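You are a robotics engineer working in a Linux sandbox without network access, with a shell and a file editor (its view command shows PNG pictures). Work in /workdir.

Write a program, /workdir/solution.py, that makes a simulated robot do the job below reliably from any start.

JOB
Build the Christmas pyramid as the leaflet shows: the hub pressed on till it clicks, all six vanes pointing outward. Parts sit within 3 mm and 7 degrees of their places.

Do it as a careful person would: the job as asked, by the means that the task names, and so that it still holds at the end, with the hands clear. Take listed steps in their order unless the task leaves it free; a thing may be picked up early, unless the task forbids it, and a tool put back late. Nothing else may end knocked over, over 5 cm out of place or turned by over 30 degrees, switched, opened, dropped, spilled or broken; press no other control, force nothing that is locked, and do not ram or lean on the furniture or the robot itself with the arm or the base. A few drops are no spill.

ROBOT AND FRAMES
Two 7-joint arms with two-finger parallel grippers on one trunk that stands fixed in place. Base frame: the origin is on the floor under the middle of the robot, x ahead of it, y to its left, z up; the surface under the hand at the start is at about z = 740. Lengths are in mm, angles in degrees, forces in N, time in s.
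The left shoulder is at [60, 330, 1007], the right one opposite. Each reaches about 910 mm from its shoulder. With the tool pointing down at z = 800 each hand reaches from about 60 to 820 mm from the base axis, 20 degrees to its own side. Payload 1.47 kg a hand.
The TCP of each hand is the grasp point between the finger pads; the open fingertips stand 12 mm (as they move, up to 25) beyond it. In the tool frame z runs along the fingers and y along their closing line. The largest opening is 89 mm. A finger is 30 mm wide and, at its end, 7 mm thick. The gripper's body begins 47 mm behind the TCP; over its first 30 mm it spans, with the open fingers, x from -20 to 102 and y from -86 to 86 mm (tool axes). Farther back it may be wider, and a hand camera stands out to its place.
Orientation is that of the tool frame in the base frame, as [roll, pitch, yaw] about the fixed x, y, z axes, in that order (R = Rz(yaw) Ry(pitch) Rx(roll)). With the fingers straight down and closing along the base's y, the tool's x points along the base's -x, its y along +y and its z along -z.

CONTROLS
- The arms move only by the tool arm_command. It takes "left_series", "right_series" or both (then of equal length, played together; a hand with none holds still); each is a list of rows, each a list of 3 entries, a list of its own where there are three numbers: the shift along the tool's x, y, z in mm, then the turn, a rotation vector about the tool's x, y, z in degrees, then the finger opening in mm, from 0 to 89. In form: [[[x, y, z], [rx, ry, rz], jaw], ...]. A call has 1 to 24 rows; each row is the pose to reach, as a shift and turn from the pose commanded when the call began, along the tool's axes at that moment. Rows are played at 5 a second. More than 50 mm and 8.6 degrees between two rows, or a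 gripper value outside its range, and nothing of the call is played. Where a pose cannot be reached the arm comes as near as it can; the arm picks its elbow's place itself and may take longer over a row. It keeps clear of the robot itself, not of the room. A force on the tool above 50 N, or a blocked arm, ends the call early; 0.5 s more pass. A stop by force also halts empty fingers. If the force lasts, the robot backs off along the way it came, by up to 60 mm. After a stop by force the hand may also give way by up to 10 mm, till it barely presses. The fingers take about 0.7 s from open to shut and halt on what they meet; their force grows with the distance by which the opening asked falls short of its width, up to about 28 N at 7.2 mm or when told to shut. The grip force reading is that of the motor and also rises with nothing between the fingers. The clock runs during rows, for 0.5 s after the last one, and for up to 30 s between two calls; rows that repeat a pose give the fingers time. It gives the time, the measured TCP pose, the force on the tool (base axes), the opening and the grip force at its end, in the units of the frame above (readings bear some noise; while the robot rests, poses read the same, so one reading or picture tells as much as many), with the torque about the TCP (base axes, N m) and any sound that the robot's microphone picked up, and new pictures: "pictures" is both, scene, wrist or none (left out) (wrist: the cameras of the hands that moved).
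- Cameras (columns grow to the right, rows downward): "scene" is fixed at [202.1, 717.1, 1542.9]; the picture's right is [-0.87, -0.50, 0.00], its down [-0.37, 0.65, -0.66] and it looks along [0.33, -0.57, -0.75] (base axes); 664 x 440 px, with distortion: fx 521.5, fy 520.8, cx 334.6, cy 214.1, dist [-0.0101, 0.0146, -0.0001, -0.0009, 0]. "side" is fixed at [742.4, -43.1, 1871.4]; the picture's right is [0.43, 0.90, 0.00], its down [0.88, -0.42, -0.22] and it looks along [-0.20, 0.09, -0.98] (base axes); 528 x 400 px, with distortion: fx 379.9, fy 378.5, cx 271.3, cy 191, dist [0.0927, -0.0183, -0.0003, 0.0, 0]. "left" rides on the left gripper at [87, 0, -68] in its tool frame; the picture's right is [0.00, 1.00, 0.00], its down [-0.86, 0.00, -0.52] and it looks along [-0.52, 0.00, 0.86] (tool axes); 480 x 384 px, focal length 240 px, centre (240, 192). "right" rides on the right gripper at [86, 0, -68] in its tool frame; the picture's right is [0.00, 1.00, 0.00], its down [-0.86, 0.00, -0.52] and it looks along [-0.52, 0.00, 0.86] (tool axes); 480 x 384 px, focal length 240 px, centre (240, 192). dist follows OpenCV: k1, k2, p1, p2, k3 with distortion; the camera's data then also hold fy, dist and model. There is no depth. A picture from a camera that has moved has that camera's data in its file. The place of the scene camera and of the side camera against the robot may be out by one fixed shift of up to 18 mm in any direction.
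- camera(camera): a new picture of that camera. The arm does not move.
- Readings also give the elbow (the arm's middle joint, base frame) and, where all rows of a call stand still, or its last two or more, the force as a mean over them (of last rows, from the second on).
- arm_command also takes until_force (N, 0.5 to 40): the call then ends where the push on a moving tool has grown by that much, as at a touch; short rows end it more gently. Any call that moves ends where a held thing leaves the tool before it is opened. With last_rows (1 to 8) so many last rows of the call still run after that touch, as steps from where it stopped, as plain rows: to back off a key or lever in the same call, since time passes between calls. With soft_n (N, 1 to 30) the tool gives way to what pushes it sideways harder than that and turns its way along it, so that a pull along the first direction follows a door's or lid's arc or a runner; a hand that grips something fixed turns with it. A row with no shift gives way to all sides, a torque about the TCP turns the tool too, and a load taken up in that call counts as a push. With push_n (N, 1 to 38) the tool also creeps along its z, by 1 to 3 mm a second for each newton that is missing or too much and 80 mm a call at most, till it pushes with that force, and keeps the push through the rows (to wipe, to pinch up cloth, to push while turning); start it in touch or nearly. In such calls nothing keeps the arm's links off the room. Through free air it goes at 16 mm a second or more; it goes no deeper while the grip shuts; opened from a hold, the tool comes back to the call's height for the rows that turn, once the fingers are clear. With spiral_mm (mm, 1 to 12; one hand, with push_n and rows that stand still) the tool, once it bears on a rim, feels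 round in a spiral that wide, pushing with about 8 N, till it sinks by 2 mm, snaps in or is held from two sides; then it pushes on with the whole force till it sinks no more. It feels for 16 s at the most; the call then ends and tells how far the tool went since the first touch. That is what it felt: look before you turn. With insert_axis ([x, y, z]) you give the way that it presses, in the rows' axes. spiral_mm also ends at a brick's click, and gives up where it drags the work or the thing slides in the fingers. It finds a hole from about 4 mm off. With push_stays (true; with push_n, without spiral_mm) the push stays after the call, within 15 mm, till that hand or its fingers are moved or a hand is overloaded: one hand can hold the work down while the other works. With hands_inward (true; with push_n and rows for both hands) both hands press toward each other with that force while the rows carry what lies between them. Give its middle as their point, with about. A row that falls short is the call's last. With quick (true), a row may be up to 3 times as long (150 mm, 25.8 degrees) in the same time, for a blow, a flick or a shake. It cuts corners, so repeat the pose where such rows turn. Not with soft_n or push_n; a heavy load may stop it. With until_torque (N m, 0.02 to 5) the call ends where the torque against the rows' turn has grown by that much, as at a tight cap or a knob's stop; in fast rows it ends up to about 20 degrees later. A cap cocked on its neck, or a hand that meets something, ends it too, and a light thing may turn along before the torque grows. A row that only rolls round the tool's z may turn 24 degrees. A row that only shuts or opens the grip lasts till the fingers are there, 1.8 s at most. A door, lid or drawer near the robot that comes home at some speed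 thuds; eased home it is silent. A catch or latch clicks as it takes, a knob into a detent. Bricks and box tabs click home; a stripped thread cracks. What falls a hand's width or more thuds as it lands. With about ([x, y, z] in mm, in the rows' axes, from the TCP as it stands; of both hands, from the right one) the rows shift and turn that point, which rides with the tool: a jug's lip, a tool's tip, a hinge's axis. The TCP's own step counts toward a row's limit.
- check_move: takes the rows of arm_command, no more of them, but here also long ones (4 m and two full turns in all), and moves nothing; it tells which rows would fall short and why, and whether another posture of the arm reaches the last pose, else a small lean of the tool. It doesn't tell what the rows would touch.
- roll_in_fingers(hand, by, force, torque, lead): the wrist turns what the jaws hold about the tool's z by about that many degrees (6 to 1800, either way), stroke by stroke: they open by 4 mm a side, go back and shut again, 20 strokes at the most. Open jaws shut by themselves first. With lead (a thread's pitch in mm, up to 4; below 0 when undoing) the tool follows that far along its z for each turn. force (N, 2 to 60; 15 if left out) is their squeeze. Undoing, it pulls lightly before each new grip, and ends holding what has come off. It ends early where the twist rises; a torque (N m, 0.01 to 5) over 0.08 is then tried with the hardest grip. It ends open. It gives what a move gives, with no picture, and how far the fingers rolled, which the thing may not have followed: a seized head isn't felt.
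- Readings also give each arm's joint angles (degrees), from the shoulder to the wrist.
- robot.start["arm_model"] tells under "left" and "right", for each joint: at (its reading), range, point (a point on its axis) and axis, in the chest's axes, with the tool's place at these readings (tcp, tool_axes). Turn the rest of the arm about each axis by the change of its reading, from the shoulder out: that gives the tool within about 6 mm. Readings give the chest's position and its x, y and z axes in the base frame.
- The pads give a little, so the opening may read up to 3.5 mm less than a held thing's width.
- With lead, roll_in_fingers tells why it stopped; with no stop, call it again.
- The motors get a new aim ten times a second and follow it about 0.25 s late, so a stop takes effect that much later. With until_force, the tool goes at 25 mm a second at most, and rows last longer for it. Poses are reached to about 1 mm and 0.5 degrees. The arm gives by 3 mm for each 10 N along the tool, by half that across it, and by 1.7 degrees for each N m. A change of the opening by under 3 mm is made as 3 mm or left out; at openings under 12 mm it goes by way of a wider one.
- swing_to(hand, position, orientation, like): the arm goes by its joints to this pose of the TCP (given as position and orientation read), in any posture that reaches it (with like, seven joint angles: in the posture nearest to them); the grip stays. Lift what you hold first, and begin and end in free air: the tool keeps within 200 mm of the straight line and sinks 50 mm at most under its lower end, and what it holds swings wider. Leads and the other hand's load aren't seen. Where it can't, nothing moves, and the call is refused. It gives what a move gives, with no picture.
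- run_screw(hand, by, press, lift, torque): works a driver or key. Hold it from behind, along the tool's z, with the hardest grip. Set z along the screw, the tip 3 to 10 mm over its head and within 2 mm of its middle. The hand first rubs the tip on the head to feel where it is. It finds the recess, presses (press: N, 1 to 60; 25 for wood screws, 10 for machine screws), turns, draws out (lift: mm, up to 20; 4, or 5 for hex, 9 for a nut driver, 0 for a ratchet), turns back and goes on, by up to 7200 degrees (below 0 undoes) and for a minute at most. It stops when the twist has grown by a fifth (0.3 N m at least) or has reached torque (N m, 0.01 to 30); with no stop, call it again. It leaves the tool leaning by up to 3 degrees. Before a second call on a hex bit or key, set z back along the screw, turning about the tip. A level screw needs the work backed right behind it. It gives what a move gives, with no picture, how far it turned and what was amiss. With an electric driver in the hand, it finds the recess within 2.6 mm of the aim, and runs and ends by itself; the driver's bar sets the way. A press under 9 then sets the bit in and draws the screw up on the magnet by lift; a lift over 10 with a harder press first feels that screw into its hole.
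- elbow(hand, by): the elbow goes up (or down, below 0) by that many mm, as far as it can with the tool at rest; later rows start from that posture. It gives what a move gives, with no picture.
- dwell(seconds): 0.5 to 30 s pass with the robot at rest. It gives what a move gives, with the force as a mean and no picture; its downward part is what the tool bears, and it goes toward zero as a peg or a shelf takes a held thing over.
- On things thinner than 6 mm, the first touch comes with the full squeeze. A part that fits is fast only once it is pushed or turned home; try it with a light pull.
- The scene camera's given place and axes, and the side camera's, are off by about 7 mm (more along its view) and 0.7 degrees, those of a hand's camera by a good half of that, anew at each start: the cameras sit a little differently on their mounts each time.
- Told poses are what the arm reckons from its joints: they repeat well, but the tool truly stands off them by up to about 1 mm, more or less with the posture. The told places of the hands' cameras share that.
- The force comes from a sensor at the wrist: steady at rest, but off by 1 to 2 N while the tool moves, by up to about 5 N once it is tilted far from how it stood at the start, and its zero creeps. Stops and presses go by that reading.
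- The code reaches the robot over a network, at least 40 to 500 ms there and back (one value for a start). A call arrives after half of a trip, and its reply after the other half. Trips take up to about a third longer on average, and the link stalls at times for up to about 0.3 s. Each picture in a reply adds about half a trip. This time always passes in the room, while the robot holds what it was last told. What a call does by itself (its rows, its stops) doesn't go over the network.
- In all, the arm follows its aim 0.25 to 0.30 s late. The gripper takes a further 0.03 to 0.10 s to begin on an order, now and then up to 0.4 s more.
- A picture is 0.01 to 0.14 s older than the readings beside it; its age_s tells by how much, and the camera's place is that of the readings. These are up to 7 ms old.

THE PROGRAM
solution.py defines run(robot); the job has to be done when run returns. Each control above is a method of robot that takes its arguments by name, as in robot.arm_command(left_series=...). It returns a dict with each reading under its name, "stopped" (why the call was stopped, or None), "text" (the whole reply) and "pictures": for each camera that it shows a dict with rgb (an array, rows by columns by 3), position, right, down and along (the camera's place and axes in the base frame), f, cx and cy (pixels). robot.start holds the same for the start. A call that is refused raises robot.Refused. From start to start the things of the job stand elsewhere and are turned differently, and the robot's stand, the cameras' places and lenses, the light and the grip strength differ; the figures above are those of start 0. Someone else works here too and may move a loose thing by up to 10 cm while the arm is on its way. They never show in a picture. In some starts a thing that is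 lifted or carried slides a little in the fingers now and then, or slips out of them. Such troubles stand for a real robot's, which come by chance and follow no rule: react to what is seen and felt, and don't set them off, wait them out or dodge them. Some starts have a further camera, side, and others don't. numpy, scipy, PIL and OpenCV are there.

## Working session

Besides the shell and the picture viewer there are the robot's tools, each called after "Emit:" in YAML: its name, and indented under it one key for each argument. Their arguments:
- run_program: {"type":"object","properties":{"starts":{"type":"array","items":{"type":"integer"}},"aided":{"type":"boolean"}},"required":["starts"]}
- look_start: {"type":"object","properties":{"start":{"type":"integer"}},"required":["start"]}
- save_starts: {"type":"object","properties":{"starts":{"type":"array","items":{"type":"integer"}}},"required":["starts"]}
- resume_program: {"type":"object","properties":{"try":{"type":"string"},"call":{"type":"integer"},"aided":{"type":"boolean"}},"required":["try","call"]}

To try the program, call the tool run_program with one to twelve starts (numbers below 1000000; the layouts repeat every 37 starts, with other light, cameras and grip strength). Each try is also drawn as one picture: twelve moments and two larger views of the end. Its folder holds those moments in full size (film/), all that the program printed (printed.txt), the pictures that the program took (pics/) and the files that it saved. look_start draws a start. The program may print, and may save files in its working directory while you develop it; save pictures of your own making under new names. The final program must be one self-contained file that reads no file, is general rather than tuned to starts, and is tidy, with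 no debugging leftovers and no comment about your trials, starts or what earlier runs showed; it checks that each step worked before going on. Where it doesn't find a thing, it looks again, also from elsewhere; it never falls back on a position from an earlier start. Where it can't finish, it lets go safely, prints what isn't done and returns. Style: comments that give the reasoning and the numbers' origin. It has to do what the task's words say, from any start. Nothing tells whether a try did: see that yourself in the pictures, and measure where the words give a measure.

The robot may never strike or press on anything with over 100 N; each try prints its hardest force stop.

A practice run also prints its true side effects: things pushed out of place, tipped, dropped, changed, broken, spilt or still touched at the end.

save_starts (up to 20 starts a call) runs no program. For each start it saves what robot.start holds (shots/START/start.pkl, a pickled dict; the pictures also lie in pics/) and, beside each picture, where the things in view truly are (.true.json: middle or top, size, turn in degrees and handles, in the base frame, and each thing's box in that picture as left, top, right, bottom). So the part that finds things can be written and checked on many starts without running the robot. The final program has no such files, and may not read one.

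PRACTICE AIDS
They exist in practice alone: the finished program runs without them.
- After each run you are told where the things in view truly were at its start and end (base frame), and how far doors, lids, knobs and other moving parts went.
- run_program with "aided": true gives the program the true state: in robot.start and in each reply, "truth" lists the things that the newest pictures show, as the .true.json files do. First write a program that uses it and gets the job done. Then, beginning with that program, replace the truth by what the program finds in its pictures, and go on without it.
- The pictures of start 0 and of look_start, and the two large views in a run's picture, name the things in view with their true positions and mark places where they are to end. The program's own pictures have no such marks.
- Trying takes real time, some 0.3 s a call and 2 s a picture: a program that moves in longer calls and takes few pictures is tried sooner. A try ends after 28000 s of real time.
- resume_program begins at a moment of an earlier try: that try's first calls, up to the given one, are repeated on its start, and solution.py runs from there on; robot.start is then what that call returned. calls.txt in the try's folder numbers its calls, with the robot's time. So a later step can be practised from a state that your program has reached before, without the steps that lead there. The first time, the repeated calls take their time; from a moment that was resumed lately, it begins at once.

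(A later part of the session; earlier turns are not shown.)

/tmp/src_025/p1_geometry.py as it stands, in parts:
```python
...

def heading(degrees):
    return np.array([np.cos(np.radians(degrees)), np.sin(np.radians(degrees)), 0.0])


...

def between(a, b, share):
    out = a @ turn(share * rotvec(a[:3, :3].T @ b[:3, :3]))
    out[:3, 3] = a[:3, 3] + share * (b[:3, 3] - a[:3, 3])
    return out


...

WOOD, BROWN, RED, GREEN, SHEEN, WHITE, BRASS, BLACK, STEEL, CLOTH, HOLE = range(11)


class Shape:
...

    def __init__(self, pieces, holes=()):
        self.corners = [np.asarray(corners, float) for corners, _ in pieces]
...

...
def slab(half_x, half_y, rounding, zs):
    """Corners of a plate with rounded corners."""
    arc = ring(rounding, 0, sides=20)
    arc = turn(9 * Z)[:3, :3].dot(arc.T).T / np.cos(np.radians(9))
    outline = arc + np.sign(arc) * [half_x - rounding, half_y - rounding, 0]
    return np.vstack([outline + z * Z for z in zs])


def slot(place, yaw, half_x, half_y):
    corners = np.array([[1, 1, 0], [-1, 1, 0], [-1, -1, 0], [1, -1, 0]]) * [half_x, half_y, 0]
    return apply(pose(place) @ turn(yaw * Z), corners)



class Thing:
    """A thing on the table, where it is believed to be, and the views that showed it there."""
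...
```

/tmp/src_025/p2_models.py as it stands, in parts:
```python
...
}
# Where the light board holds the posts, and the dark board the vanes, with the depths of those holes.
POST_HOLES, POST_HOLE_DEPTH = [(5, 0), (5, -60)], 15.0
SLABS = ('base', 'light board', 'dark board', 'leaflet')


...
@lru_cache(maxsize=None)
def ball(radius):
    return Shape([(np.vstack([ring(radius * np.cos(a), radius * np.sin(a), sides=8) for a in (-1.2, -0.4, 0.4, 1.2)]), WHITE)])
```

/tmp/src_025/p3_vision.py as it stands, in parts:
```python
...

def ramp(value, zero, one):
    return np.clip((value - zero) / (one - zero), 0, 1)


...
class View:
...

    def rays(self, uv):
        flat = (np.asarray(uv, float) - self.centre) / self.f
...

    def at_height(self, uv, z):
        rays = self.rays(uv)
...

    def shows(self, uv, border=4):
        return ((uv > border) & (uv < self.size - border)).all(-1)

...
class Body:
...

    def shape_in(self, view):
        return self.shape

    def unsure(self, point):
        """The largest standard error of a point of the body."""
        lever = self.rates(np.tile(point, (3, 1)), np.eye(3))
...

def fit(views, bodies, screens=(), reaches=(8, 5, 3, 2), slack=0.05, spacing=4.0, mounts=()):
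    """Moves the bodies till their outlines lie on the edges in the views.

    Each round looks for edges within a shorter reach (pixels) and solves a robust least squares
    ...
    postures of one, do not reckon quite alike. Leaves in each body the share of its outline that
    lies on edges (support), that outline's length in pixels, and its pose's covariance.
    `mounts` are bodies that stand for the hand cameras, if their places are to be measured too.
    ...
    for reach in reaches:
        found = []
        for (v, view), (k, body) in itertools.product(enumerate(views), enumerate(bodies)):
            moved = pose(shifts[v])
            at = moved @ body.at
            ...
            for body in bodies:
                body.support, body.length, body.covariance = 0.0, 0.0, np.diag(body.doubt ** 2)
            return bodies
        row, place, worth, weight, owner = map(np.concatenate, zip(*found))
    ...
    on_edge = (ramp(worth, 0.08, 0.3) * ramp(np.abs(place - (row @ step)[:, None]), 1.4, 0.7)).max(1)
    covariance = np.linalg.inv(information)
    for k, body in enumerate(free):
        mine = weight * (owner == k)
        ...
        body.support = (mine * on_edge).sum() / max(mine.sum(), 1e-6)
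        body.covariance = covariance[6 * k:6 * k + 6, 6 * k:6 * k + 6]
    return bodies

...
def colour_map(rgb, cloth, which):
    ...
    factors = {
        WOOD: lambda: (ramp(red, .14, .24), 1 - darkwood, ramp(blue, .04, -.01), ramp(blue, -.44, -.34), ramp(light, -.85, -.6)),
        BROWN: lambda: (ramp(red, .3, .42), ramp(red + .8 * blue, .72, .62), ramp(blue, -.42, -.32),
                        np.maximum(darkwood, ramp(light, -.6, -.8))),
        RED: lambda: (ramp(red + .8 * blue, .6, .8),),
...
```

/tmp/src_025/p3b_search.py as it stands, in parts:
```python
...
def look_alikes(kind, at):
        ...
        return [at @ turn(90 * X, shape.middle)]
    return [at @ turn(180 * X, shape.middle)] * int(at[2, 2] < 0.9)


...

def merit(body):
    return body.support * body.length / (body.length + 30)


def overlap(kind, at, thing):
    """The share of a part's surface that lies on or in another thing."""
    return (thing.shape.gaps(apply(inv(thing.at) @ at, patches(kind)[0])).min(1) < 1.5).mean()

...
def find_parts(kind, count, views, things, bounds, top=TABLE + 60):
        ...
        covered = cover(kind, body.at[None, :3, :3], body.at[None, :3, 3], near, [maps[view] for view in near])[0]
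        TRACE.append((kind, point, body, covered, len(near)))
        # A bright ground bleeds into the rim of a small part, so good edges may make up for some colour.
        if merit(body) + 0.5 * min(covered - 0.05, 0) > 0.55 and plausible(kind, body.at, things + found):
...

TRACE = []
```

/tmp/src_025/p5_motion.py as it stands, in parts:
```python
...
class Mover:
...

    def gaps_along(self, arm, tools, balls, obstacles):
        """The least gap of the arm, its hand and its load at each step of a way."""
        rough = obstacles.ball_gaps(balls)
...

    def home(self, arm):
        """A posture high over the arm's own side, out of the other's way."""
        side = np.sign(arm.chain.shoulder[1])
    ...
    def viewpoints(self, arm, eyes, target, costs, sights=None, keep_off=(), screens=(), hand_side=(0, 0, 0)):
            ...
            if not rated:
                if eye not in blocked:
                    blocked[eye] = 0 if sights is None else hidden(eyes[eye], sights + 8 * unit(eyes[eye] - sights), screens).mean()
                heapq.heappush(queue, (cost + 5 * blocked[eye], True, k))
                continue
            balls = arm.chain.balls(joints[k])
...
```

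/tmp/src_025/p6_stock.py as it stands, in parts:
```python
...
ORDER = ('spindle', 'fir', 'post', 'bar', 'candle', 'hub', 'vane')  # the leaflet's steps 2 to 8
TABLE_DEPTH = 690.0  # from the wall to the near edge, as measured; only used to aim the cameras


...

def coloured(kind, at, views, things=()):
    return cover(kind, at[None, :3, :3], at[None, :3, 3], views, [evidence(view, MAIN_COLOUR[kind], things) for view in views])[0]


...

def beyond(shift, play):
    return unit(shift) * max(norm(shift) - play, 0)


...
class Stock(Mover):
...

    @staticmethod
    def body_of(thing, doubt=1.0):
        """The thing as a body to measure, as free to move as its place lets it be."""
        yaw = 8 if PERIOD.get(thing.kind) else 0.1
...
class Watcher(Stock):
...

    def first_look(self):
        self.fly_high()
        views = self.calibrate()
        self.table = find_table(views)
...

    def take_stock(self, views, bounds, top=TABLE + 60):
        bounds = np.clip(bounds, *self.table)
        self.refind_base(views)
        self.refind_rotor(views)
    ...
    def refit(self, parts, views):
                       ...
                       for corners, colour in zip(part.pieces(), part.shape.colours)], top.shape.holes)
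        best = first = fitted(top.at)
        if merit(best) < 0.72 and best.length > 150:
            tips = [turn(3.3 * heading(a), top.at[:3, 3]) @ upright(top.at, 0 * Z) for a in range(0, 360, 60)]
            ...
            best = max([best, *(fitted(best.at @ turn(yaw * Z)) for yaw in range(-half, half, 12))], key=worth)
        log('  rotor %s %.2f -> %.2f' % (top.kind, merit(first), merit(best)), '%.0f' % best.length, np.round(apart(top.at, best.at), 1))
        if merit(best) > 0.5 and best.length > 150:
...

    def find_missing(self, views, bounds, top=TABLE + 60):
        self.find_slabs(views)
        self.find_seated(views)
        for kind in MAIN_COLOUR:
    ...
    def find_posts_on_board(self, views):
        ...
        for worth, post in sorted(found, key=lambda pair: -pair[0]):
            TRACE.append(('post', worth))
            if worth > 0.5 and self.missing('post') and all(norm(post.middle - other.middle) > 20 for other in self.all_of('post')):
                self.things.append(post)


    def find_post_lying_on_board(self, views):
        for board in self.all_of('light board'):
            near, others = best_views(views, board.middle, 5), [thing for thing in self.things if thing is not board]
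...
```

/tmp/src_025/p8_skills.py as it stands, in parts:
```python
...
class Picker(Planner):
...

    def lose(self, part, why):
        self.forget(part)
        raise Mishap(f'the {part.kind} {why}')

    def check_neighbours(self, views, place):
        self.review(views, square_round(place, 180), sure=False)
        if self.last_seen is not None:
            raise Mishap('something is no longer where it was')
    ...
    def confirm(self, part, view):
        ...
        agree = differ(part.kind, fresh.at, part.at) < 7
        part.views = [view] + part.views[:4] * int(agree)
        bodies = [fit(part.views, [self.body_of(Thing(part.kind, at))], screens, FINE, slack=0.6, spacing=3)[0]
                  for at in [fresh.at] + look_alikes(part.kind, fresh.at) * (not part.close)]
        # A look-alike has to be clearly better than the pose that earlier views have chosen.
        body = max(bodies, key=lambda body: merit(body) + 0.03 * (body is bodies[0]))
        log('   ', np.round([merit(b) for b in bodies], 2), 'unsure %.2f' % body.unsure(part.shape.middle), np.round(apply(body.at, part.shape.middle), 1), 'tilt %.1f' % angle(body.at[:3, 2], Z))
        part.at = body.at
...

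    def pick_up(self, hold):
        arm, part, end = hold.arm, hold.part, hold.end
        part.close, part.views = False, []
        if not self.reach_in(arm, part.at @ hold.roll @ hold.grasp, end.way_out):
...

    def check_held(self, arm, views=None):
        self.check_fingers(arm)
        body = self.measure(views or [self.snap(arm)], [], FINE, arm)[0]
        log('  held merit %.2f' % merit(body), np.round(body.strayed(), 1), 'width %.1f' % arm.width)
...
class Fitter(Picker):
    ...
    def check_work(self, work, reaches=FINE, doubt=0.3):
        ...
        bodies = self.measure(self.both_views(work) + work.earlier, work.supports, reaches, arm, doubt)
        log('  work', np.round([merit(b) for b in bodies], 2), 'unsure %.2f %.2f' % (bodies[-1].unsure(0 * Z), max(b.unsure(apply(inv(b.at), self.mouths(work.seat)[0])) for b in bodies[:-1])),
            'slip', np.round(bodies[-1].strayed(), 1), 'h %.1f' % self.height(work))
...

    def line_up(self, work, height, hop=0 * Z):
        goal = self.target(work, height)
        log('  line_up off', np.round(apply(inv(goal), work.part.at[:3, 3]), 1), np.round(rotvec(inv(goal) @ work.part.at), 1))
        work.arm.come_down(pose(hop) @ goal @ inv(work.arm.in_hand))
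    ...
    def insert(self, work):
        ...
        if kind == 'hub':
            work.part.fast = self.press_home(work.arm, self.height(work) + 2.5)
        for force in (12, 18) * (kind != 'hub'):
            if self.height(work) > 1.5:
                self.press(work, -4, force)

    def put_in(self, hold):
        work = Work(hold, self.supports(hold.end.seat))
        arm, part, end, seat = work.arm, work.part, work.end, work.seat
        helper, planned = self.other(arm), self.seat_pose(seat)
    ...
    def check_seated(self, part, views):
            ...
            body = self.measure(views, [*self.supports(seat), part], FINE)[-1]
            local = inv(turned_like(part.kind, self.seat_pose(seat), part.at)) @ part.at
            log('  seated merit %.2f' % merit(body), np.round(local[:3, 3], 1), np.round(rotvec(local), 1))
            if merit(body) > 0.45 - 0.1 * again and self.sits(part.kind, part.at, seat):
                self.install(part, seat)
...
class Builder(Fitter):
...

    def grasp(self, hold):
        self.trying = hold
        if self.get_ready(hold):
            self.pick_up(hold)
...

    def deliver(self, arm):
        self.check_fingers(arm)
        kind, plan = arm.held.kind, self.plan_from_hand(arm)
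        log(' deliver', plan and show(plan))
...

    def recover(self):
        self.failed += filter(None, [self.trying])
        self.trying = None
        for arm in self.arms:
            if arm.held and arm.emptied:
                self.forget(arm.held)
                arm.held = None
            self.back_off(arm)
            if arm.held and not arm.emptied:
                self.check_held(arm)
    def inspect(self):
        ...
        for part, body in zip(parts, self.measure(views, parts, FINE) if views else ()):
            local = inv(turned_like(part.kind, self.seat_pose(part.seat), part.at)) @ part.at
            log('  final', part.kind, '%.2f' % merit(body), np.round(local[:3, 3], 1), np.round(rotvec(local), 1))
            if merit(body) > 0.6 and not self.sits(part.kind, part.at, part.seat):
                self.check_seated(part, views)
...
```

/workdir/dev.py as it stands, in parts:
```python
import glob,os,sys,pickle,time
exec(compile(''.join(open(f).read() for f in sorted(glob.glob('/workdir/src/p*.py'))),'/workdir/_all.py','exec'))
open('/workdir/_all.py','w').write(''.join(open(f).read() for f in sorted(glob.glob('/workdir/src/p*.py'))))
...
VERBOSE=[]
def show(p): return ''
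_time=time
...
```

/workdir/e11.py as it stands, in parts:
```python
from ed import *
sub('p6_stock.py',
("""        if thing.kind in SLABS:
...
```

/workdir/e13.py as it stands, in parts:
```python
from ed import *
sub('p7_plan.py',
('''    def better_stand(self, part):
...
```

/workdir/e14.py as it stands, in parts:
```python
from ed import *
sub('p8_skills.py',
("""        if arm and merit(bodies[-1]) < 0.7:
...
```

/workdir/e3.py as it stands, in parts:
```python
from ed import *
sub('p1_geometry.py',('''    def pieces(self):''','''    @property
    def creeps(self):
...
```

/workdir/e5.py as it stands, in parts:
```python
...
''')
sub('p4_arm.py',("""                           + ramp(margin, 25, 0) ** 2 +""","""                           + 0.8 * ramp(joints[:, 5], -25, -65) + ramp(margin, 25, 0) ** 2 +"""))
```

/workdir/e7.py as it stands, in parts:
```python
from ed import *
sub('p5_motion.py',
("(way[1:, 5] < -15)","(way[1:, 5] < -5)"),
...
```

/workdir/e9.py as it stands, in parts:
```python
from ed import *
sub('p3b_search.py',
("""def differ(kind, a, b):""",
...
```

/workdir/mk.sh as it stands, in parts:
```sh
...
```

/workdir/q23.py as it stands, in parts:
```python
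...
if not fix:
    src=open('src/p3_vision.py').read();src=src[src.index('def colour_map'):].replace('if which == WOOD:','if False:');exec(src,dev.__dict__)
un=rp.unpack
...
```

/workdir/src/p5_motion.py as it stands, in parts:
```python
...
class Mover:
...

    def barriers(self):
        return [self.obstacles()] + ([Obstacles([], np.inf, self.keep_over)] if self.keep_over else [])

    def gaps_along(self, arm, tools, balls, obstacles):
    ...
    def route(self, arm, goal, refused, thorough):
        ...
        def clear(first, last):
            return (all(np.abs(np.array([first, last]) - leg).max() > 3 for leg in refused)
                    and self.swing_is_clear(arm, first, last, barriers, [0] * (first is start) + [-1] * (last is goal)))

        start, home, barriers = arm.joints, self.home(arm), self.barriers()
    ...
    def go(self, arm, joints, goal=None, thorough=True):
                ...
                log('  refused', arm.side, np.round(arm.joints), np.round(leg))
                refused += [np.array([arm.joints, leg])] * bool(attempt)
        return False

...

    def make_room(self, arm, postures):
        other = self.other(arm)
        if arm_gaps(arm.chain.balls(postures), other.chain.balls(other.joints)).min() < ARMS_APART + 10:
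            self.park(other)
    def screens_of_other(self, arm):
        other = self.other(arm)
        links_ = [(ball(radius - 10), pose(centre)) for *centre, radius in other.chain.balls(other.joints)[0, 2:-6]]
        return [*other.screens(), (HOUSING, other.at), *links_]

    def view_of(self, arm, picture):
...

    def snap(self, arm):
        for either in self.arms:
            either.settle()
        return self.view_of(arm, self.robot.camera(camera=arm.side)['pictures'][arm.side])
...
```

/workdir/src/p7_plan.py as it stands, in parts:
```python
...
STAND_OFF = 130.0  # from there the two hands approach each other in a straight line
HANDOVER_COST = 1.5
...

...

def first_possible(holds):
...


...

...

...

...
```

```bash
cd /workdir && cat > e15.py <<'E'
from ed import *
sub('p1_geometry.py',
("""    return apply(pose(place) @ turn(yaw * Z), corners)



class Thing""","""    return apply(pose(place) @ turn(yaw * Z), corners)


class Thing"""),
("""    arc = ring(rounding, 0, sides=20)
    arc = turn(9 * Z)[:3, :3].dot(arc.T).T / np.cos(np.radians(9))
    outline = arc + np.sign(arc) * [half_x - rounding, half_y - rounding, 0]
    return np.vstack([outline + z * Z for z in zs])
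""","""    arc = apply(turn(9 * Z), ring(rounding / np.cos(np.radians(9)), 0, sides=20))
    corners = arc + np.sign(arc) * [half_x - rounding, half_y - rounding, 0]
    return np.vstack([corners + z * Z for z in zs])
"""),
("""def slot(place, yaw, half_x, half_y):
""","""def slot(place, yaw, half_x, half_y):
    \"\"\"The outline of a rectangular hole.\"\"\"
"""),
("""def heading(degrees):
""","""def heading(degrees):
    \"\"\"The level direction at an angle from the base's x.\"\"\"
"""),
("""def between(a, b, share):
""","""def between(a, b, share):
    \"\"\"The pose at a share of the way from one pose to another.\"\"\"
"""),
("""WOOD, BROWN, RED, GREEN, SHEEN, WHITE, BRASS, BLACK, STEEL, CLOTH, HOLE = range(11)
""","""# The kit's colours, the gloss on its green paint, the table's colour, and the dark of a hole.
WOOD, BROWN, RED, GREEN, WHITE, BRASS, BLACK, STEEL, SHEEN, CLOTH, HOLE = range(11)
"""))
sub('p2_models.py',
("""# Where the light board holds the posts, and the dark board the vanes, with the depths of those holes.
POST_HOLES, POST_HOLE_DEPTH = [(5, 0), (5, -60)], 15.0
SLABS = ('base', 'light board', 'dark board', 'leaflet')
""","""POST_HOLES, POST_HOLE_DEPTH = [(5, 0), (5, -60)], 15.0  # the light board's two holes that are wide enough for a post
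SLABS = ('base', 'light board', 'dark board', 'leaflet')  # the large things, which stand flat on the table
"""),
("""def ball(radius):
""","""def ball(radius):
    \"\"\"A rough ball, which stands for a piece of an arm where that hides things from a camera.\"\"\"
"""))
sub('p3_vision.py',
("""def ramp(value, zero, one):
""","""def ramp(value, zero, one):
    \"\"\"A soft threshold: 0 at the one bound and beyond it, 1 at the other and beyond it.\"\"\"
"""))
sub('p3b_search.py',
("""    return [at @ turn(180 * X, shape.middle)] * int(at[2, 2] < 0.9)
""","""    return [at @ turn(180 * X, shape.middle)] if at[2, 2] < 0.9 else []
"""),
("""def merit(body):
""","""def merit(body):
    \"\"\"How well a fitted body matches the pictures: its outline's share on edges, less for a short outline.

    Some of a true outline always lacks contrast, and some of a false one meets other things' edges.
    So a fit counts as sure from about 0.7, as believable from 0.5, and as worthless under 0.35.
    \"\"\"
"""),
("""        TRACE.append((kind, point, body, covered, len(near)))
""",""),
("""
TRACE = []
""",""))
sub('p5_motion.py',
("""            return (all(np.abs(np.array([first, last]) - leg).max() > 3 for leg in refused)
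                    and self.swing_is_clear(arm, first, last, barriers, [0] * (first is start) + [-1] * (last is goal)))
""","""            tight = [end for end, own in ((0, first is start), (-1, last is goal)) if own]
            return (all(np.abs(np.array([first, last]) - leg).max() > 3 for leg in refused)
                    and self.swing_is_clear(arm, first, last, barriers, tight))
"""),
("""                refused += [np.array([arm.joints, leg])] * bool(attempt)
""","""                if attempt:
                    refused.append(np.array([arm.joints, leg]))
"""),
("""        links_ = [(ball(radius - 10), pose(centre)) for *centre, radius in other.chain.balls(other.joints)[0, 2:-6]]
        return [*other.screens(), (HOUSING, other.at), *links_]
""","""        forearm = [(ball(radius - 10), pose(centre)) for *centre, radius in other.chain.balls(other.joints)[0, 2:-6]]
        return [*other.screens(), (HOUSING, other.at), *forearm]
"""),
("""    def barriers(self):
""","""    def barriers(self):
        \"\"\"All that a travelling arm keeps off: the things, and the height that it is to stay over.\"\"\"
"""),
("""    def make_room(self, arm, postures):
""","""    def make_room(self, arm, postures):
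        \"\"\"Sends the other arm home if it is near where this one will be.\"\"\"
"""),
("""    def snap(self, arm):
""","""    def snap(self, arm):
        \"\"\"A picture from a hand's camera. It may be older than its readings, so the arms come to rest first.\"\"\"
"""))
sub('p6_stock.py',
("""TABLE_DEPTH = 690.0  # from the wall to the near edge, as measured; only used to aim the cameras
""",""),
("""def coloured(kind, at, views, things=()):
""","""def coloured(kind, at, views, things=()):
    \"\"\"From -1 where none of a part's colour shows within its outline, to 1 where all of it does.\"\"\"
"""),
("""def beyond(shift, play):
""","""def beyond(shift, play):
    \"\"\"What is left of a shift once some play is taken up.\"\"\"
"""),
("""        best = first = fitted(top.at)
""","""        best = fitted(top.at)
"""),
("""log('  rotor %s %.2f -> %.2f' % (top.kind, merit(first), merit(best)),""","""log('  rotor %s %.2f' % (top.kind, merit(best)),"""),
("""            TRACE.append(('post', worth))
""",""),
("""                self.things.append(post)


    def find_post_lying_on_board(self, views):
""","""                self.things.append(post)

    def find_post_lying_on_board(self, views):
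        \"\"\"A post that has fallen onto the light board shows only by its shadows.\"\"\"
"""),
("""    def take_stock(self, views, bounds, top=TABLE + 60):
""","""    def take_stock(self, views, bounds, top=TABLE + 60):
        \"\"\"Brings the list of things up to date within bounds.\"\"\"
"""),
("""    def first_look(self):
""","""    def first_look(self):
        \"\"\"Finds the table, the large things on it, and then the parts.\"\"\"
"""),
("""    def find_missing(self, views, bounds, top=TABLE + 60):
""","""    def find_missing(self, views, bounds, top=TABLE + 60):
        \"\"\"Seeks whatever the kit still lacks, the larger parts first, so that they account for their pixels.\"\"\"
"""))
sub('p7_plan.py',
("""HANDOVER_COST = 1.5
""","""HANDOVER_COST = 1.5  # costs are in one scale, on which a finger's gap of only LEAST_GAP is 1.5 too
"""),
("""        x = max(self.table[1, 0] - TABLE_DEPTH + 110, 450)
""","""        x = max(self.table[1, 0] - 580, 450)  # the table is 690 mm deep, so this is 110 mm in from its edge
"""),
("""def first_possible(holds):
""","""def first_possible(holds):
    \"\"\"The most promising of the holds that turns out to have room, or None.\"\"\"
"""),
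("""    def push_plan(self, part):
""","""    def push_plan(self, part):
        \"\"\"The best stroke that some arm can make, with that arm's poses; or None.\"\"\"
"""))
sub('p8_skills.py',
("""        part.views = [view] + part.views[:4] * int(agree)
        bodies = [fit(part.views, [self.body_of(Thing(part.kind, at))], screens, FINE, slack=0.6, spacing=3)[0]
                  for at in [fresh.at] + look_alikes(part.kind, fresh.at) * (not part.close)]
""","""        part.views = [view, *part.views[:4]] if agree else [view]
        bodies = [fit(part.views, [self.body_of(Thing(part.kind, at))], screens, FINE, slack=0.6, spacing=3)[0]
                  for at in ([fresh.at] if part.close else [fresh.at, *look_alikes(part.kind, fresh.at)])]
"""),
("""            work.part.fast = self.press_home(work.arm, self.height(work) + 2.5)
        for force in (12, 18) * (kind != 'hub'):
""","""            work.part.fast = self.press_home(work.arm, self.height(work) + 2.5)
            return
        for force in (12, 18):  # the other parts are loose fits, which only have to be helped past a rub
"""),
("""            local = inv(turned_like(part.kind, self.seat_pose(seat), part.at)) @ part.at
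            log('  seated merit %.2f' % merit(body), np.round(local[:3, 3], 1), np.round(rotvec(local), 1))
""","""            log('  seated merit %.2f' % merit(body), *_off(self, part))
"""),
("""            local = inv(turned_like(part.kind, self.seat_pose(part.seat), part.at)) @ part.at
            log('  final', part.kind, '%.2f' % merit(body), np.round(local[:3, 3], 1), np.round(rotvec(local), 1))
""","""            log('  final', part.kind, '%.2f' % merit(body), *_off(self, part))
"""),
("""    def lose(self, part, why):
""","""    def lose(self, part, why):
        \"\"\"Gives up a part's believed place, so that it is sought again.\"\"\"
"""),
("""    def check_neighbours(self, views, place):
""","""    def check_neighbours(self, views, place):
        \"\"\"Someone may have moved a thing, perhaps into the hand's way, so all round a place is checked.\"\"\"
"""),
("""    def pick_up(self, hold):
""","""    def pick_up(self, hold):
        \"\"\"Grips a measured part, lifts it straight out of its hole or off the table, and measures it in the fingers.\"\"\"
"""),
("""    def check_held(self, arm, views=None):
""","""    def check_held(self, arm, views=None):
        \"\"\"Makes sure that the part is still in the fingers, and measures it there.\"\"\"
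"""),
("""    def line_up(self, work, height, hop=0 * Z):
""","""    def line_up(self, work, height, hop=0 * Z):
        \"\"\"Brings the part, as it was last measured in the fingers, square over its seat.\"\"\"
"""),
("""    def put_in(self, hold):
""","""    def put_in(self, hold):
        \"\"\"Measures the seat, carries the part there, inserts it, lets go, and checks that it sits.\"\"\"
"""),
("""    def grasp(self, hold):
""","""    def grasp(self, hold):
        \"\"\"Picks a part up, unless a close look shows that it needs a new plan.\"\"\"
"""),
("""    def deliver(self, arm):
""","""    def deliver(self, arm):
        \"\"\"Takes the held part one step on: into its seat, to the other hand, or back to the table.\"\"\"
"""),
("""    def recover(self):
""","""    def recover(self):
        \"\"\"After a mishap: notes the hold that failed, frees the hands, and finds out what they still hold.\"\"\"
"""))
s=open('rec.py').read()
if '_off' not in s:
    s=s.replace("def show(p)","def _off(m, part):\n    local = inv(turned_like(part.kind, m.seat_pose(part.seat), part.at)) @ part.at\n    return np.round(local[:3, 3], 1), np.round(rotvec(local), 1)\ndef show(p)");open('rec.py','w').write(s)
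    open('dev.py','a').write("TRACE=[]\ndef _off(m,p): return ()\n")
E
python e15.py && cat > final.py <<'E'
"""src -> the final file: drops the log statements, and evens out blank lines"""
import ast,glob,re,sys
text='\n\n'.join(open(f).read().strip('\n')+'\n' for f in sorted(glob.glob('/workdir/src/p*.py')))
lines=text.split('\n');drop=set()
def is_log(n): return isinstance(n,ast.Expr) and isinstance(n.value,ast.Call) and getattr(n.value.func,'id','')=='log'
for n in ast.walk(ast.parse(text)):
    if is_log(n) or (isinstance(n,ast.If) and not n.orelse and all(map(is_log,n.body))): drop|=set(range(n.lineno-1,n.end_lineno))
text='\n'.join(l for k,l in enumerate(lines) if k not in drop)
tree=ast.parse(text)
assert not re.search(r'\blog\(|TRACE|_time\b|_sh\(|\bshow\(',text.replace('np.log(',''))
open(sys.argv[1] if len(sys.argv)>1 else '/workdir/v/final.py','w').write(text)
# unused names
names={}
for n in ast.walk(tree):
    k=n.id if isinstance(n,ast.Name) and isinstance(n.ctx,ast.Load) else n.attr if isinstance(n,ast.Attribute) and isinstance(n.ctx,ast.Load) else None
    if k: names[k]=names.get(k,0)+1
for n in ast.walk(tree):
    k=n.name if isinstance(n,(ast.FunctionDef,ast.ClassDef)) else n.attr if isinstance(n,ast.Attribute) and isinstance(n.ctx,ast.Store) else n.id if isinstance(n,ast.Name) and isinstance(n.ctx,ast.Store) else (n.asname or n.name) if isinstance(n,ast.alias) else None
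    if k and k not in names and k not in('_','__init__','run'): print('never used:',k,n.lineno)
    if isinstance(n,ast.FunctionDef):
        used={m.id for m in ast.walk(n) if isinstance(m,ast.Name) and isinstance(m.ctx,ast.Load)}
        for k in {m.id for m in ast.walk(n) if isinstance(m,ast.Name) and isinstance(m.ctx,ast.Store)}|{a.arg for a in n.args.args}:
            if k not in used and k!='_': print('unused in',n.name,':',k)
L=text.split('\n');print(len(L),'lines;',{w:sum(len(l)>w for l in L) for w in (120,125,130,140)})
E
python final.py; awk 'length>132 {print NR": "length}' v/final.py | tr '\n' ' '
```

```text
Traceback (most recent call last):
  File "/workdir/final.py", line 10, in <module>
    assert not re.search(r'\blog\(|TRACE|_time\b|_sh\(|\bshow\(',text.replace('np.log(',''))
           ^^^^^^^^^^^^^^^^^^^^^^^^^^^^^^^^^^^^^^^^^^^^^^^^^^^^^^^^^^^^^^^^^^^^^^^^^^^^^^^^^
AssertionError
awk: fatal: cannot open file `v/final.py' for reading: No such file or directory
```

```bash
cd /workdir && sed -i 's/|_time\\b|_sh\\(|\\bshow\\(/|\\b_time\\b|\\b_sh\\(|\\bshow\\(/' final.py && python final.py; awk 'length>130 {print NR": "$0}' v/final.py
```

```text
never used: at_height 410
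unused in shape_in : view
never used: unsure 562
unused in gaps_along : self
unused in home : self
unused in direct_plan : self
3219 lines; {120: 67, 125: 43, 130: 21, 140: 3}
656:         WHITE: lambda: (ramp(red, .12, .18), ramp(red, .42, .35), ramp(blue, -.02, .03), ramp(blue, .23, .18), ramp(light, -.6, -.3)),
926:     rests = points[:, 2].min() < TABLE + 2 * BOARD_TOP or any(thing.shape.gaps(apply(inv(thing.at), points)).min() < 8 for thing in things)
1103:         self.mount = Body(None, inv(self.at) @ frame(told['position'], told['down'], told['along']), (5, 5, 5, 0.4, 0.4, 0.4), pose())
1278:         step = random.uniform(0, 0.4) * (home - branch[-1]) + random.uniform(3, 18) * random.normal(size=7) * (1, 1, 1, 1, 2, 2, 2)
1481:                     blocked[eye] = 0 if sights is None else hidden(eyes[eye], sights + 8 * unit(eyes[eye] - sights), screens).mean()
1876:             if (thing in self.things and thing not in held and thing.kind != 'leaflet' and not self.pinned(thing) and not thing.creeps
1906:                 self.things += [found for found in find_parts('spindle', 1, [view], self.things, bounds, TABLE + 45) if found.creeps]
1911:         for board, way, hole in itertools.product(self.all_of('light board') if self.missing('post') else (), (1, -1), POST_HOLES):
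1915:                 body = fit(near, [Body(SHAPES['post'], at, (1.5, 1.5, 1, 0.7, 0.7, 0.1))], screens_of(self.things), (4, 3, 2), 0.4, 3)[0]
1918:             if worth > 0.5 and self.missing('post') and all(norm(post.middle - other.middle) > 20 for other in self.all_of('post')):
2244:                 holds += [Hold(arm, part, grip, lean, turn(yaw * Z) @ grasp, weakness + self.grudge(arm, grip, lean), rough, obstacles)
2330:                    and hands_gap(giver @ pose(-back * Z), givers_grip.release, taker, takers_grip.width, detail) > least + 0.1 * back
2339:         poses = np.array([pose((x, y, z), a) for a in axes for y in (-130, 130) for z in (TABLE + 200, TABLE + 320)]).reshape(-1, 4, 4)
2417:             gaps = [min(around.load_gap(base, pose(shift) @ stood), around.hand_gap(pose(shift) @ hold.end.tool, CUP.opening)) for shift in shifts]
2418:             if min(gaps) < min(gaps[0] - 1, 4) or straight_postures(hold.arm.chain, [pose(shifts[-1]) @ hold.end.tool, hold.end.tool], hold.end.joints) is None:
2436:                     and all(others.load_gap(part, pose(share * shift + 4 * Z) @ part.at) > least for share in np.linspace(0, 1, 9))):
2447:         pointings = [-Z] + [np.sin(lean) * heading(a) - np.cos(lean) * Z for lean in np.radians((22, 45, 65)) for a in range(0, 360, 45)]
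2452:             place = ((tail @ way - (tips @ way).max() - 5) * way + (tail - tips.mean(0)) @ across * across + (floor + 2.5 - tips[:, 2].min()) * Z)
2460:             if all(everything.hand_gap(at, 0) > LEAST_GAP for at in way_in) and all(others.hand_gap(at, 0) > LEAST_GAP for at in onward):
2884:                 if self.gaps_along(arm, tools, balls, obstacles).min() > 3 and arm_gaps(balls, helper.chain.balls(helper.joints)).min() > 8:
3119:             return min(obstacles.hand_gap(tool, arm.width), obstacles.load_gap(arm.held, tool @ arm.in_hand) if arm.held else ROOMY)
```

```bash
cd /workdir && cat > e16.py <<'E'
from ed import *
span('p3_vision.py',"    def at_height(self","    def shows(self","")
span('p3_vision.py',"    def rays(self, uv)","    def shows(self","")
span('p3_vision.py',"\n    def unsure(self","\n\ndef fit(","")
sub('p3_vision.py',
("""lies on edges (support), that outline's length in pixels, and its pose's covariance.""","""lies on edges (support), and that outline's length in pixels."""),
("""                body.support, body.length, body.covariance = 0.0, 0.0, np.diag(body.doubt ** 2)
""","""                body.support, body.length = 0.0, 0.0
"""),
("""    covariance = np.linalg.inv(information)
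""",""),
("""        body.covariance = covariance[6 * k:6 * k + 6, 6 * k:6 * k + 6]
""",""),
("""    def shape_in(self, view):
        return self.shape
""","""    def shape_in(self, _view):
        \"\"\"The shape to look for in a view, or None. Bodies that are not in all views replace this.\"\"\"
        return self.shape
"""),
("""        WOOD: lambda: (ramp(red, .14, .24), 1 - darkwood, ramp(blue, .04, -.01), ramp(blue, -.44, -.34), ramp(light, -.85, -.6)),
""","""        WOOD: lambda: (ramp(red, .14, .24), 1 - darkwood, ramp(blue, .04, -.01), ramp(blue, -.44, -.34),
                       ramp(light, -.85, -.6)),
"""),
("""ramp(blue, .23, .18), ramp(light, -.6, -.3)),
""","""ramp(blue, .23, .18),
                        ramp(light, -.6, -.3)),
"""))
sub('p3b_search.py',
("""    rests = points[:, 2].min() < TABLE + 2 * BOARD_TOP or any(thing.shape.gaps(apply(inv(thing.at), points)).min() < 8 for thing in things)
""","""    rests = (points[:, 2].min() < TABLE + 2 * BOARD_TOP
             or any(thing.shape.gaps(apply(inv(thing.at), points)).min() < 8 for thing in things))
"""))
sub('p4_arm.py',
("""        self.mount = Body(None, inv(self.at) @ frame(told['position'], told['down'], told['along']), (5, 5, 5, 0.4, 0.4, 0.4), pose())
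""","""        camera = frame(told['position'], told['down'], told['along'])
        self.mount = Body(None, inv(self.at) @ camera, (5, 5, 5, 0.4, 0.4, 0.4), pose())
"""))
sub('p5_motion.py',
("""        step = random.uniform(0, 0.4) * (home - branch[-1]) + random.uniform(3, 18) * random.normal(size=7) * (1, 1, 1, 1, 2, 2, 2)
""","""        step = (random.uniform(0, 0.4) * (home - branch[-1])
                + random.uniform(3, 18) * random.normal(size=7) * (1, 1, 1, 1, 2, 2, 2))
"""),
("""                if eye not in blocked:
                    blocked[eye] = 0 if sights is None else hidden(eyes[eye], sights + 8 * unit(eyes[eye] - sights), screens).mean()
                heapq.heappush(queue, (cost + 5 * blocked[eye], True, k))
""","""                if sights is not None and eye not in blocked:
                    blocked[eye] = hidden(eyes[eye], sights + 8 * unit(eyes[eye] - sights), screens).mean()
                heapq.heappush(queue, (cost + 5 * blocked.get(eye, 0), True, k))
"""),
("""    def gaps_along(self, arm, tools, balls, obstacles):
""","""    @staticmethod
    def gaps_along(arm, tools, balls, obstacles):
"""),
("""    def home(self, arm):
""","""    @staticmethod
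    def home(arm):
"""))
sub('p6_stock.py',
("""            if (thing in self.things and thing not in held and thing.kind != 'leaflet' and not self.pinned(thing) and not thing.creeps
                    and within(thing.middle, bounds) and self.gone(thing, views)):
""","""            if thing not in self.things or thing in held or thing.kind == 'leaflet' or self.pinned(thing) or thing.creeps:
                continue
            if within(thing.middle, bounds) and self.gone(thing, views):
"""),
("""                self.things += [found for found in find_parts('spindle', 1, [view], self.things, bounds, TABLE + 45) if found.creeps]
""","""                found = find_parts('spindle', 1, [view], self.things, bounds, TABLE + 45)
                self.things += [spindle for spindle in found if spindle.creeps]
"""),
("""        found = []
        for board, way, hole in itertools.product(self.all_of('light board') if self.missing('post') else (), (1, -1), POST_HOLES):
""","""        found, boards = [], self.all_of('light board') if self.missing('post') else []
        for board, way, hole in itertools.product(boards, (1, -1), POST_HOLES):
"""),
("""                body = fit(near, [Body(SHAPES['post'], at, (1.5, 1.5, 1, 0.7, 0.7, 0.1))], screens_of(self.things), (4, 3, 2), 0.4, 3)[0]
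""","""                body = Body(SHAPES['post'], at, (1.5, 1.5, 1, 0.7, 0.7, 0.1))
                fit(near, [body], screens_of(self.things), reaches=(4, 3, 2), slack=0.4, spacing=3)
"""),
("""            if worth > 0.5 and self.missing('post') and all(norm(post.middle - other.middle) > 20 for other in self.all_of('post')):
""","""            new = all(norm(post.middle - other.middle) > 20 for other in self.all_of('post'))
            if worth > 0.5 and new and self.missing('post'):
"""))
sub('p7_plan.py',
("""                holds += [Hold(arm, part, grip, lean, turn(yaw * Z) @ grasp, weakness + self.grudge(arm, grip, lean), rough, obstacles)
""","""                grudge = self.grudge(arm, grip, lean)
                holds += [Hold(arm, part, grip, lean, turn(yaw * Z) @ grasp, weakness + grudge, rough, obstacles)
"""),
("""        return all(hands_gap(giver, givers_grip.width, taker @ pose(-back * Z), takers_grip.opening, detail) > least + 0.1 * back
                   and hands_gap(giver @ pose(-back * Z), givers_grip.release, taker, takers_grip.width, detail) > least + 0.1 * back
                   for detail, back in ((pads, 0), (half_hand, 0), (half_hand, 15), (half_hand, 40)))
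""","""        for detail, back in ((pads, 0), (half_hand, 0), (half_hand, 15), (half_hand, 40)):
            away, needed = pose(-back * Z), least + 0.1 * back
            if (hands_gap(giver, givers_grip.width, taker @ away, takers_grip.opening, detail) <= needed
                    or hands_gap(giver @ away, givers_grip.release, taker, takers_grip.width, detail) <= needed):
                return False
        return True
"""),
("""        poses = np.array([pose((x, y, z), a) for a in axes for y in (-130, 130) for z in (TABLE + 200, TABLE + 320)]).reshape(-1, 4, 4)
""","""        poses = np.reshape([pose((x, y, TABLE + up), a) for a in axes for y in (-130, 130) for up in (200, 320)], (-1, 4, 4))
"""),
("""            gaps = [min(around.load_gap(base, pose(shift) @ stood), around.hand_gap(pose(shift) @ hold.end.tool, CUP.opening)) for shift in shifts]
            if min(gaps) < min(gaps[0] - 1, 4) or straight_postures(hold.arm.chain, [pose(shifts[-1]) @ hold.end.tool, hold.end.tool], hold.end.joints) is None:
                continue
""","""            tools = [pose(shift) @ hold.end.tool for shift in shifts]
            gaps = [min(around.load_gap(base, pose(shift) @ stood), around.hand_gap(tool, CUP.opening))
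                    for shift, tool in zip(shifts, tools)]
            postures = straight_postures(hold.arm.chain, [tools[-1], tools[0]], hold.end.joints)
            if min(gaps) < min(gaps[0] - 1, 4) or postures is None:
                continue
"""),
("""            there = part.middle + shift
            if (within(there, self.table + [[50], [-50]])
                    and all(others.load_gap(part, pose(share * shift + 4 * Z) @ part.at) > least for share in np.linspace(0, 1, 9))):
""","""            there, steps = part.middle + shift, np.linspace(4 * Z, 4 * Z + shift, 9)
            if (within(there, self.table + [[50], [-50]])
                    and all(others.load_gap(part, pose(step) @ part.at) > least for step in steps)):
"""),
("""        pointings = [-Z] + [np.sin(lean) * heading(a) - np.cos(lean) * Z for lean in np.radians((22, 45, 65)) for a in range(0, 360, 45)]
""","""        pointings = [-Z, *(np.sin(lean) * heading(a) - np.cos(lean) * Z
                           for lean in np.radians((22, 45, 65)) for a in range(0, 360, 45))]
"""),
("""            place = ((tail @ way - (tips @ way).max() - 5) * way + (tail - tips.mean(0)) @ across * across + (floor + 2.5 - tips[:, 2].min()) * Z)
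""","""            # The fingertips start 5 mm behind the part's tail, and 2.5 mm over what it lies on.
            place = ((tail @ way - (tips @ way).max() - 5) * way + (tail - tips.mean(0)) @ across * across
                     + (floor + 2.5 - tips[:, 2].min()) * Z)
"""),
("""            if all(everything.hand_gap(at, 0) > LEAST_GAP for at in way_in) and all(others.hand_gap(at, 0) > LEAST_GAP for at in onward):
""","""            if (all(everything.hand_gap(at, 0) > LEAST_GAP for at in way_in)
                    and all(others.hand_gap(at, 0) > LEAST_GAP for at in onward)):
"""),
("""    def direct_plan(self, picks, places):
""","""    @staticmethod
    def direct_plan(picks, places):
"""))
sub('p8_skills.py',
("""                if self.gaps_along(arm, tools, balls, obstacles).min() > 3 and arm_gaps(balls, helper.chain.balls(helper.joints)).min() > 8:
""","""                if (self.gaps_along(arm, tools, balls, obstacles).min() > 3
                        and arm_gaps(balls, helper.chain.balls(helper.joints)).min() > 8):
"""),
("""            return min(obstacles.hand_gap(tool, arm.width), obstacles.load_gap(arm.held, tool @ arm.in_hand) if arm.held else ROOMY)
""","""            load = obstacles.load_gap(arm.held, tool @ arm.in_hand) if arm.held else ROOMY
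            return min(obstacles.hand_gap(tool, arm.width), load)
"""),
(""" 'unsure %.2f' % body.unsure(part.shape.middle),""",""),
(""" 'unsure %.2f %.2f' % (bodies[-1].unsure(0 * Z), max(b.unsure(apply(inv(b.at), self.mouths(work.seat)[0])) for b in bodies[:-1])),""",""))
E
python e16.py && python final.py; awk 'length>125 {print NR": "$0}' v/final.py
```

```text
unused in shape_in : _view
3230 lines; {120: 46, 125: 20, 130: 0, 140: 0}
358:     return Shape([(np.vstack([ring(radius * np.cos(a), radius * np.sin(a), sides=8) for a in (-1.2, -0.4, 0.4, 1.2)]), WHITE)])
567:     doubt = np.concatenate([body.doubt for body in free] + [np.repeat(np.r_[0.01, np.broadcast_to(slack, len(views))[1:]], 3)])
718:         score = sum(cv2.filter2D(plans[colour], -1, cv2.warpAffine(kernel, spin, kernel.shape), borderType=cv2.BORDER_CONSTANT)
814:             axes = Rotation.from_rotvec(jitter[1].reshape(-1, 3) * free, degrees=True).as_matrix() @ np.repeat(axes[order], 16, 0)
844:         scores.append(cv2.filter2D(plan, -1, stripe / stripe.sum() - shadows / shadows.sum(), borderType=cv2.BORDER_CONSTANT))
936:         guesses = guesses_at(kind, point, near, [maps[view] for view in near]) + (tipped_at(point) if kind == 'spindle' else [])
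1040:                            + 0.8 * ramp(joints[:, 5], -25, -65) + ramp(margin, 25, 0) ** 2 + 1.5 * ramp(spare[keep], 40, 0) ** 2)
1530:     return cover(kind, at[None, :3, :3], at[None, :3, 3], views, [evidence(view, MAIN_COLOUR[kind], things) for view in views])[0]
1586:         return [kind for kind in ORDER if sum(part.fast for part in self.built(kind)) < sum(seat.kind == kind for seat in SEATS)]
1605:         return norm(off[:2]) < 4 and abs(off[2]) < 3 + seat.depth * (kind == 'hub') and np.hypot(angle(local[:3, 2], Z), yaw) < 7
1986: PICK_GRIPS = GRIPS + [Grip('bar', way * Z, 16.0, lattice((42, 76), (-14, 14), (8, 8), step=2.0), 85, cost=0.5) for way in (1, -1)]
2268:                 for arm in arms for (grip, lean, yaw), rough in self.directions(part, arm, at @ spins(part.kind), seat).items()
2353:             if apart_by > ARMS_APART and all(obstacles.ball_gaps(own).min() > 15 and not at_trunk(own).any() for own in balls):
2467:             onward = [pose(share * shift) @ tool for share in (0.2, 0.4, 0.6, 0.8, 1)] + [pose(shift) @ at for at in way_in[1:]]
2502:             poses = [spun for at in poses if obstacles.load_gap(part, pose(17 * Z) @ at) > 12 for spun in at @ spins(part.kind)]
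2557:         fresh = max((fit([view], [self.body_of(part)], screens, reaches, spacing=3)[0] for reaches in (FINE, COARSE)), key=merit)
2687:         body = Body(arm.held.shape, arm.at @ arm.gripped, (3, 0.7, 3, 1.5, 7, 1.5) if slid else (0.6, 0.4, 0.6, 0.7, 0.9, 0.7),
2711:             bodies = max(bodies, attempt(held(), WIDE, 2.0), key=lambda found: sum(map(merit, found)) + 0.05 * (found is bodies))
2881:             return hidden(eye, self.mouths(work.seat), [(work.part.shape, tool @ arm.in_hand), *arm.screens(tool)]).mean() > 0.2
3134:             arm.shift(BACK * max(ways, key=lambda way: sum(gap(way * far) for far in (5, 12, 25, BACK))), step=2, until_force=6)
```

```bash
cd /workdir && python - <<'E'
from ed import *
sub('p8_skills.py',("""        for arm in self.arms:
            with suppress(Exception):
                self.back_off(arm)
                if arm.held:
                    self.lay_down(arm)
""","""        for arm in self.arms * 3:  # putting down may fail once or twice, like any other step
            with suppress(Exception):
                self.back_off(arm)
                if arm.held:
                    self.lay_down(arm)
"""))
sub('p8_skills.py',("""        for arm in self.arms * 3:  # putting down may fail once or twice, like any other step
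            with suppress(Exception):
                self.back_off(arm)
                if arm.held:
                    self.lay_down(arm)
        for arm in self.arms:
            with suppress(Exception):
                self.park(arm)
""","""        for _, arm in itertools.product(range(3), self.arms):  # putting down may fail, like any other step
            if arm.held:
                with suppress(Exception):
                    self.recover()
                    if arm.held:
                        self.lay_down(arm)
        for arm in self.arms:
            with suppress(Exception):
                self.back_off(arm)
                self.park(arm)
"""))
E
cat > x_drag.py <<'E'

def run(robot):
    m = Builder(robot); m.first_look(); m.keep_over = None
    base = m.built('base')[0]
    stood, rest = base.at, [thing for thing in m.things if thing is not base]
    cups = [Thing('cup', stood @ pose((*cup, 0))) for cup in CUPS]
    hold = first_possible(hold for cup in cups for hold in m.picks(cup, Obstacles(rest, m.wall, TABLE + BASE_TOP + 2.8), [CUP]))
    around = Obstacles(rest, m.wall, -np.inf)
    for far, way in itertools.product((90, 75, 62), range(180, 540, 15)):
        shifts = np.outer(np.linspace(0, far, 6), heading(way))
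        gaps = [min(around.load_gap(base, pose(s) @ stood), around.hand_gap(pose(s) @ hold.end.tool, CUP.opening)) for s in shifts]
        if min(gaps) > min(gaps[0] - 1, 4):
            print('drag', shifts[-1]); m.drag_base(hold, shifts[-1]); break
    m.finish()
E
./mk.sh x_drag.py
```

```text
(no output)
```

Emit:
run_program:
  starts: [132]

```text
start 132: the program ran to its end; ended at 98 s after 50 calls; force stops 0; side effects: none; picture: runs/026_start132/film.png
truly, at the start (base frame, mm): pyramid base middle [588.0, 0.0, 760.0], turned -90.0 degrees; platter spindle middle [714.0, 176.0, 833.0], turned -80.0 degrees; little fir middle [493.0, 421.0, 770.0], turned 15.0 degrees; little fir middle [572.0, 402.0, 770.0], turned -90.0 degrees; little fir middle [383.0, 318.0, 770.0], turned 121.0 degrees; turned post middle [573.0, 265.0, 822.0], turned -86.0 degrees; turned post middle [577.0, 205.0, 822.0], turned -86.0 degrees; red bridge bar middle [428.0, 62.0, 748.0], turned 65.0 degrees; red candle middle [460.0, 318.0, 781.0], turned -86.0 degrees; red candle middle [464.0, 258.0, 781.0], turned -86.0 degrees; red candle middle [467.0, 198.0, 781.0], turned -86.0 degrees; red candle middle [515.0, 321.0, 781.0], turned -86.0 degrees; wooden vane middle [423.0, -75.0, 749.0], turned 26.0 degrees; wooden vane middle [399.0, -297.0, 749.0], turned -71.0 degrees; wooden vane middle [786.0, -216.0, 749.0], turned -104.0 degrees; wooden vane middle [595.0, -407.0, 760.0], turned 38.0 degrees
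truly, at the end (base frame, mm): pyramid base middle [562.0, 45.0, 760.0], turned -79.0 degrees; platter spindle middle [714.0, 176.0, 833.0], turned -80.0 degrees; little fir middle [493.0, 421.0, 770.0], turned 15.0 degrees; little fir middle [572.0, 402.0, 770.0], turned -90.0 degrees; little fir middle [383.0, 318.0, 770.0], turned 121.0 degrees; turned post middle [573.0, 265.0, 822.0], turned -86.0 degrees; turned post middle [577.0, 205.0, 822.0], turned -86.0 degrees; red bridge bar middle [422.0, 64.0, 748.0], turned 71.0 degrees; red candle middle [460.0, 318.0, 781.0], turned -86.0 degrees; red candle middle [464.0, 258.0, 781.0], turned -86.0 degrees; red candle middle [467.0, 198.0, 781.0], turned -86.0 degrees; red candle middle [515.0, 321.0, 781.0], turned -86.0 degrees; wooden vane middle [423.0, -75.0, 749.0], turned 26.0 degrees; wooden vane middle [399.0, -297.0, 749.0], turned -71.0 degrees; wooden vane middle [786.0, -216.0, 749.0], turned -104.0 degrees; wooden vane middle [595.0, -407.0, 760.0], turned 38.0 degrees
drag [-16.05  59.89   0.  ]
```

Emit:
run_program:
  starts: [131]

```text
start 131: the program ran to its end; ended at 108 s after 53 calls; force stops 0; side effects: none; picture: runs/027_start131/film.png
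truly, at the start (base frame, mm): pyramid base middle [469.0, 47.0, 760.0], turned -90.0 degrees; platter spindle middle [559.0, 324.0, 838.0], turned -88.0 degrees; little fir middle [660.0, 275.0, 770.0], turned 62.0 degrees; little fir middle [580.0, 184.0, 770.0], turned -79.0 degrees; little fir middle [358.0, 473.0, 770.0], turned 38.0 degrees; turned post middle [472.0, 321.0, 822.0], turned -88.0 degrees; turned post middle [475.0, 261.0, 822.0], turned -88.0 degrees; red bridge bar middle [298.0, 75.0, 748.0], turned -69.0 degrees; red candle middle [360.0, 376.0, 781.0], turned -88.0 degrees; red candle middle [362.0, 316.0, 781.0], turned -88.0 degrees; red candle middle [365.0, 256.0, 781.0], turned -88.0 degrees; red candle middle [415.0, 379.0, 781.0], turned -88.0 degrees; wooden vane middle [662.0, -261.0, 749.0], turned 10.0 degrees; wooden vane middle [630.0, -118.0, 749.0], turned -68.0 degrees; wooden vane middle [468.0, -132.0, 760.0], turned -85.0 degrees; wooden vane middle [371.0, -334.0, 749.0], turned -62.0 degrees
truly, at the end (base frame, mm): pyramid base middle [537.0, 63.0, 760.0], turned -73.0 degrees; platter spindle middle [559.0, 324.0, 838.0], turned -88.0 degrees; little fir middle [660.0, 275.0, 770.0], turned 62.0 degrees; little fir middle [583.0, 189.0, 770.0], turned -73.0 degrees; little fir middle [358.0, 473.0, 770.0], turned 38.0 degrees; turned post middle [472.0, 321.0, 822.0], turned -88.0 degrees; turned post middle [475.0, 261.0, 822.0], turned -88.0 degrees; red bridge bar middle [298.0, 75.0, 748.0], turned -69.0 degrees; red candle middle [360.0, 376.0, 781.0], turned -88.0 degrees; red candle middle [362.0, 316.0, 781.0], turned -88.0 degrees; red candle middle [365.0, 256.0, 781.0], turned -88.0 degrees; red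 candle middle [415.0, 379.0, 781.0], turned -88.0 degrees; wooden vane middle [662.0, -261.0, 749.0], turned 10.0 degrees; wooden vane middle [630.0, -118.0, 749.0], turned -68.0 degrees; wooden vane middle [468.0, -132.0, 760.0], turned -85.0 degrees; wooden vane middle [371.0, -334.0, 749.0], turned -62.0 degrees
drag [90. -0.  0.]
```

```bash
cd /workdir && export OMP_NUM_THREADS=1 OPENBLAS_NUM_THREADS=1 && ./mk.sh && python final.py && (timeout 570 python smoke.py 1 > v/s0.txt 2>&1 &); (timeout 300 python q23.py 024 4 6 1 0; timeout 400 python smoke.py 4t) > v/s1.txt 2>&1; sleep 20; tail -n 8 v/s0.txt v/s1.txt
```

```text
unused in shape_in : _view
3232 lines; {120: 46, 125: 20, 130: 0, 140: 0}
==> v/s0.txt <==
1 True [] t 1700 cpu 148 rescue vane rw9l-50t37(1.3,1.7) False [872. -44. 7|  lay_down at [ 570. -586.  745.]|drag [-90.   0.   0.] rw20l-15t15(0.3,0.9)|search [] [626.67 -42.08 760.9 ]

==> v/s1.txt <==
024_start116 19s [153, 159] {} base 0.1 | spindle 1.2 | fir 0.9 | post 0.6 | bar 0.7 | candle 0.9 | vane 1.5 | 
024_start117 20s [160, 168] {} base 0.4 | spindle 0.9 | fir 1.2 | post 0.4 | bar 0.8 | candle 0.6 | vane 1.2 | 
4t True [] t 1650 cpu 154 tamp rw15l10t10(0.9,0.2)
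```

```bash
cd /workdir && rm -rf /tmp/src_028; cp -r src /tmp/src_028
```

```text
(no output)
```

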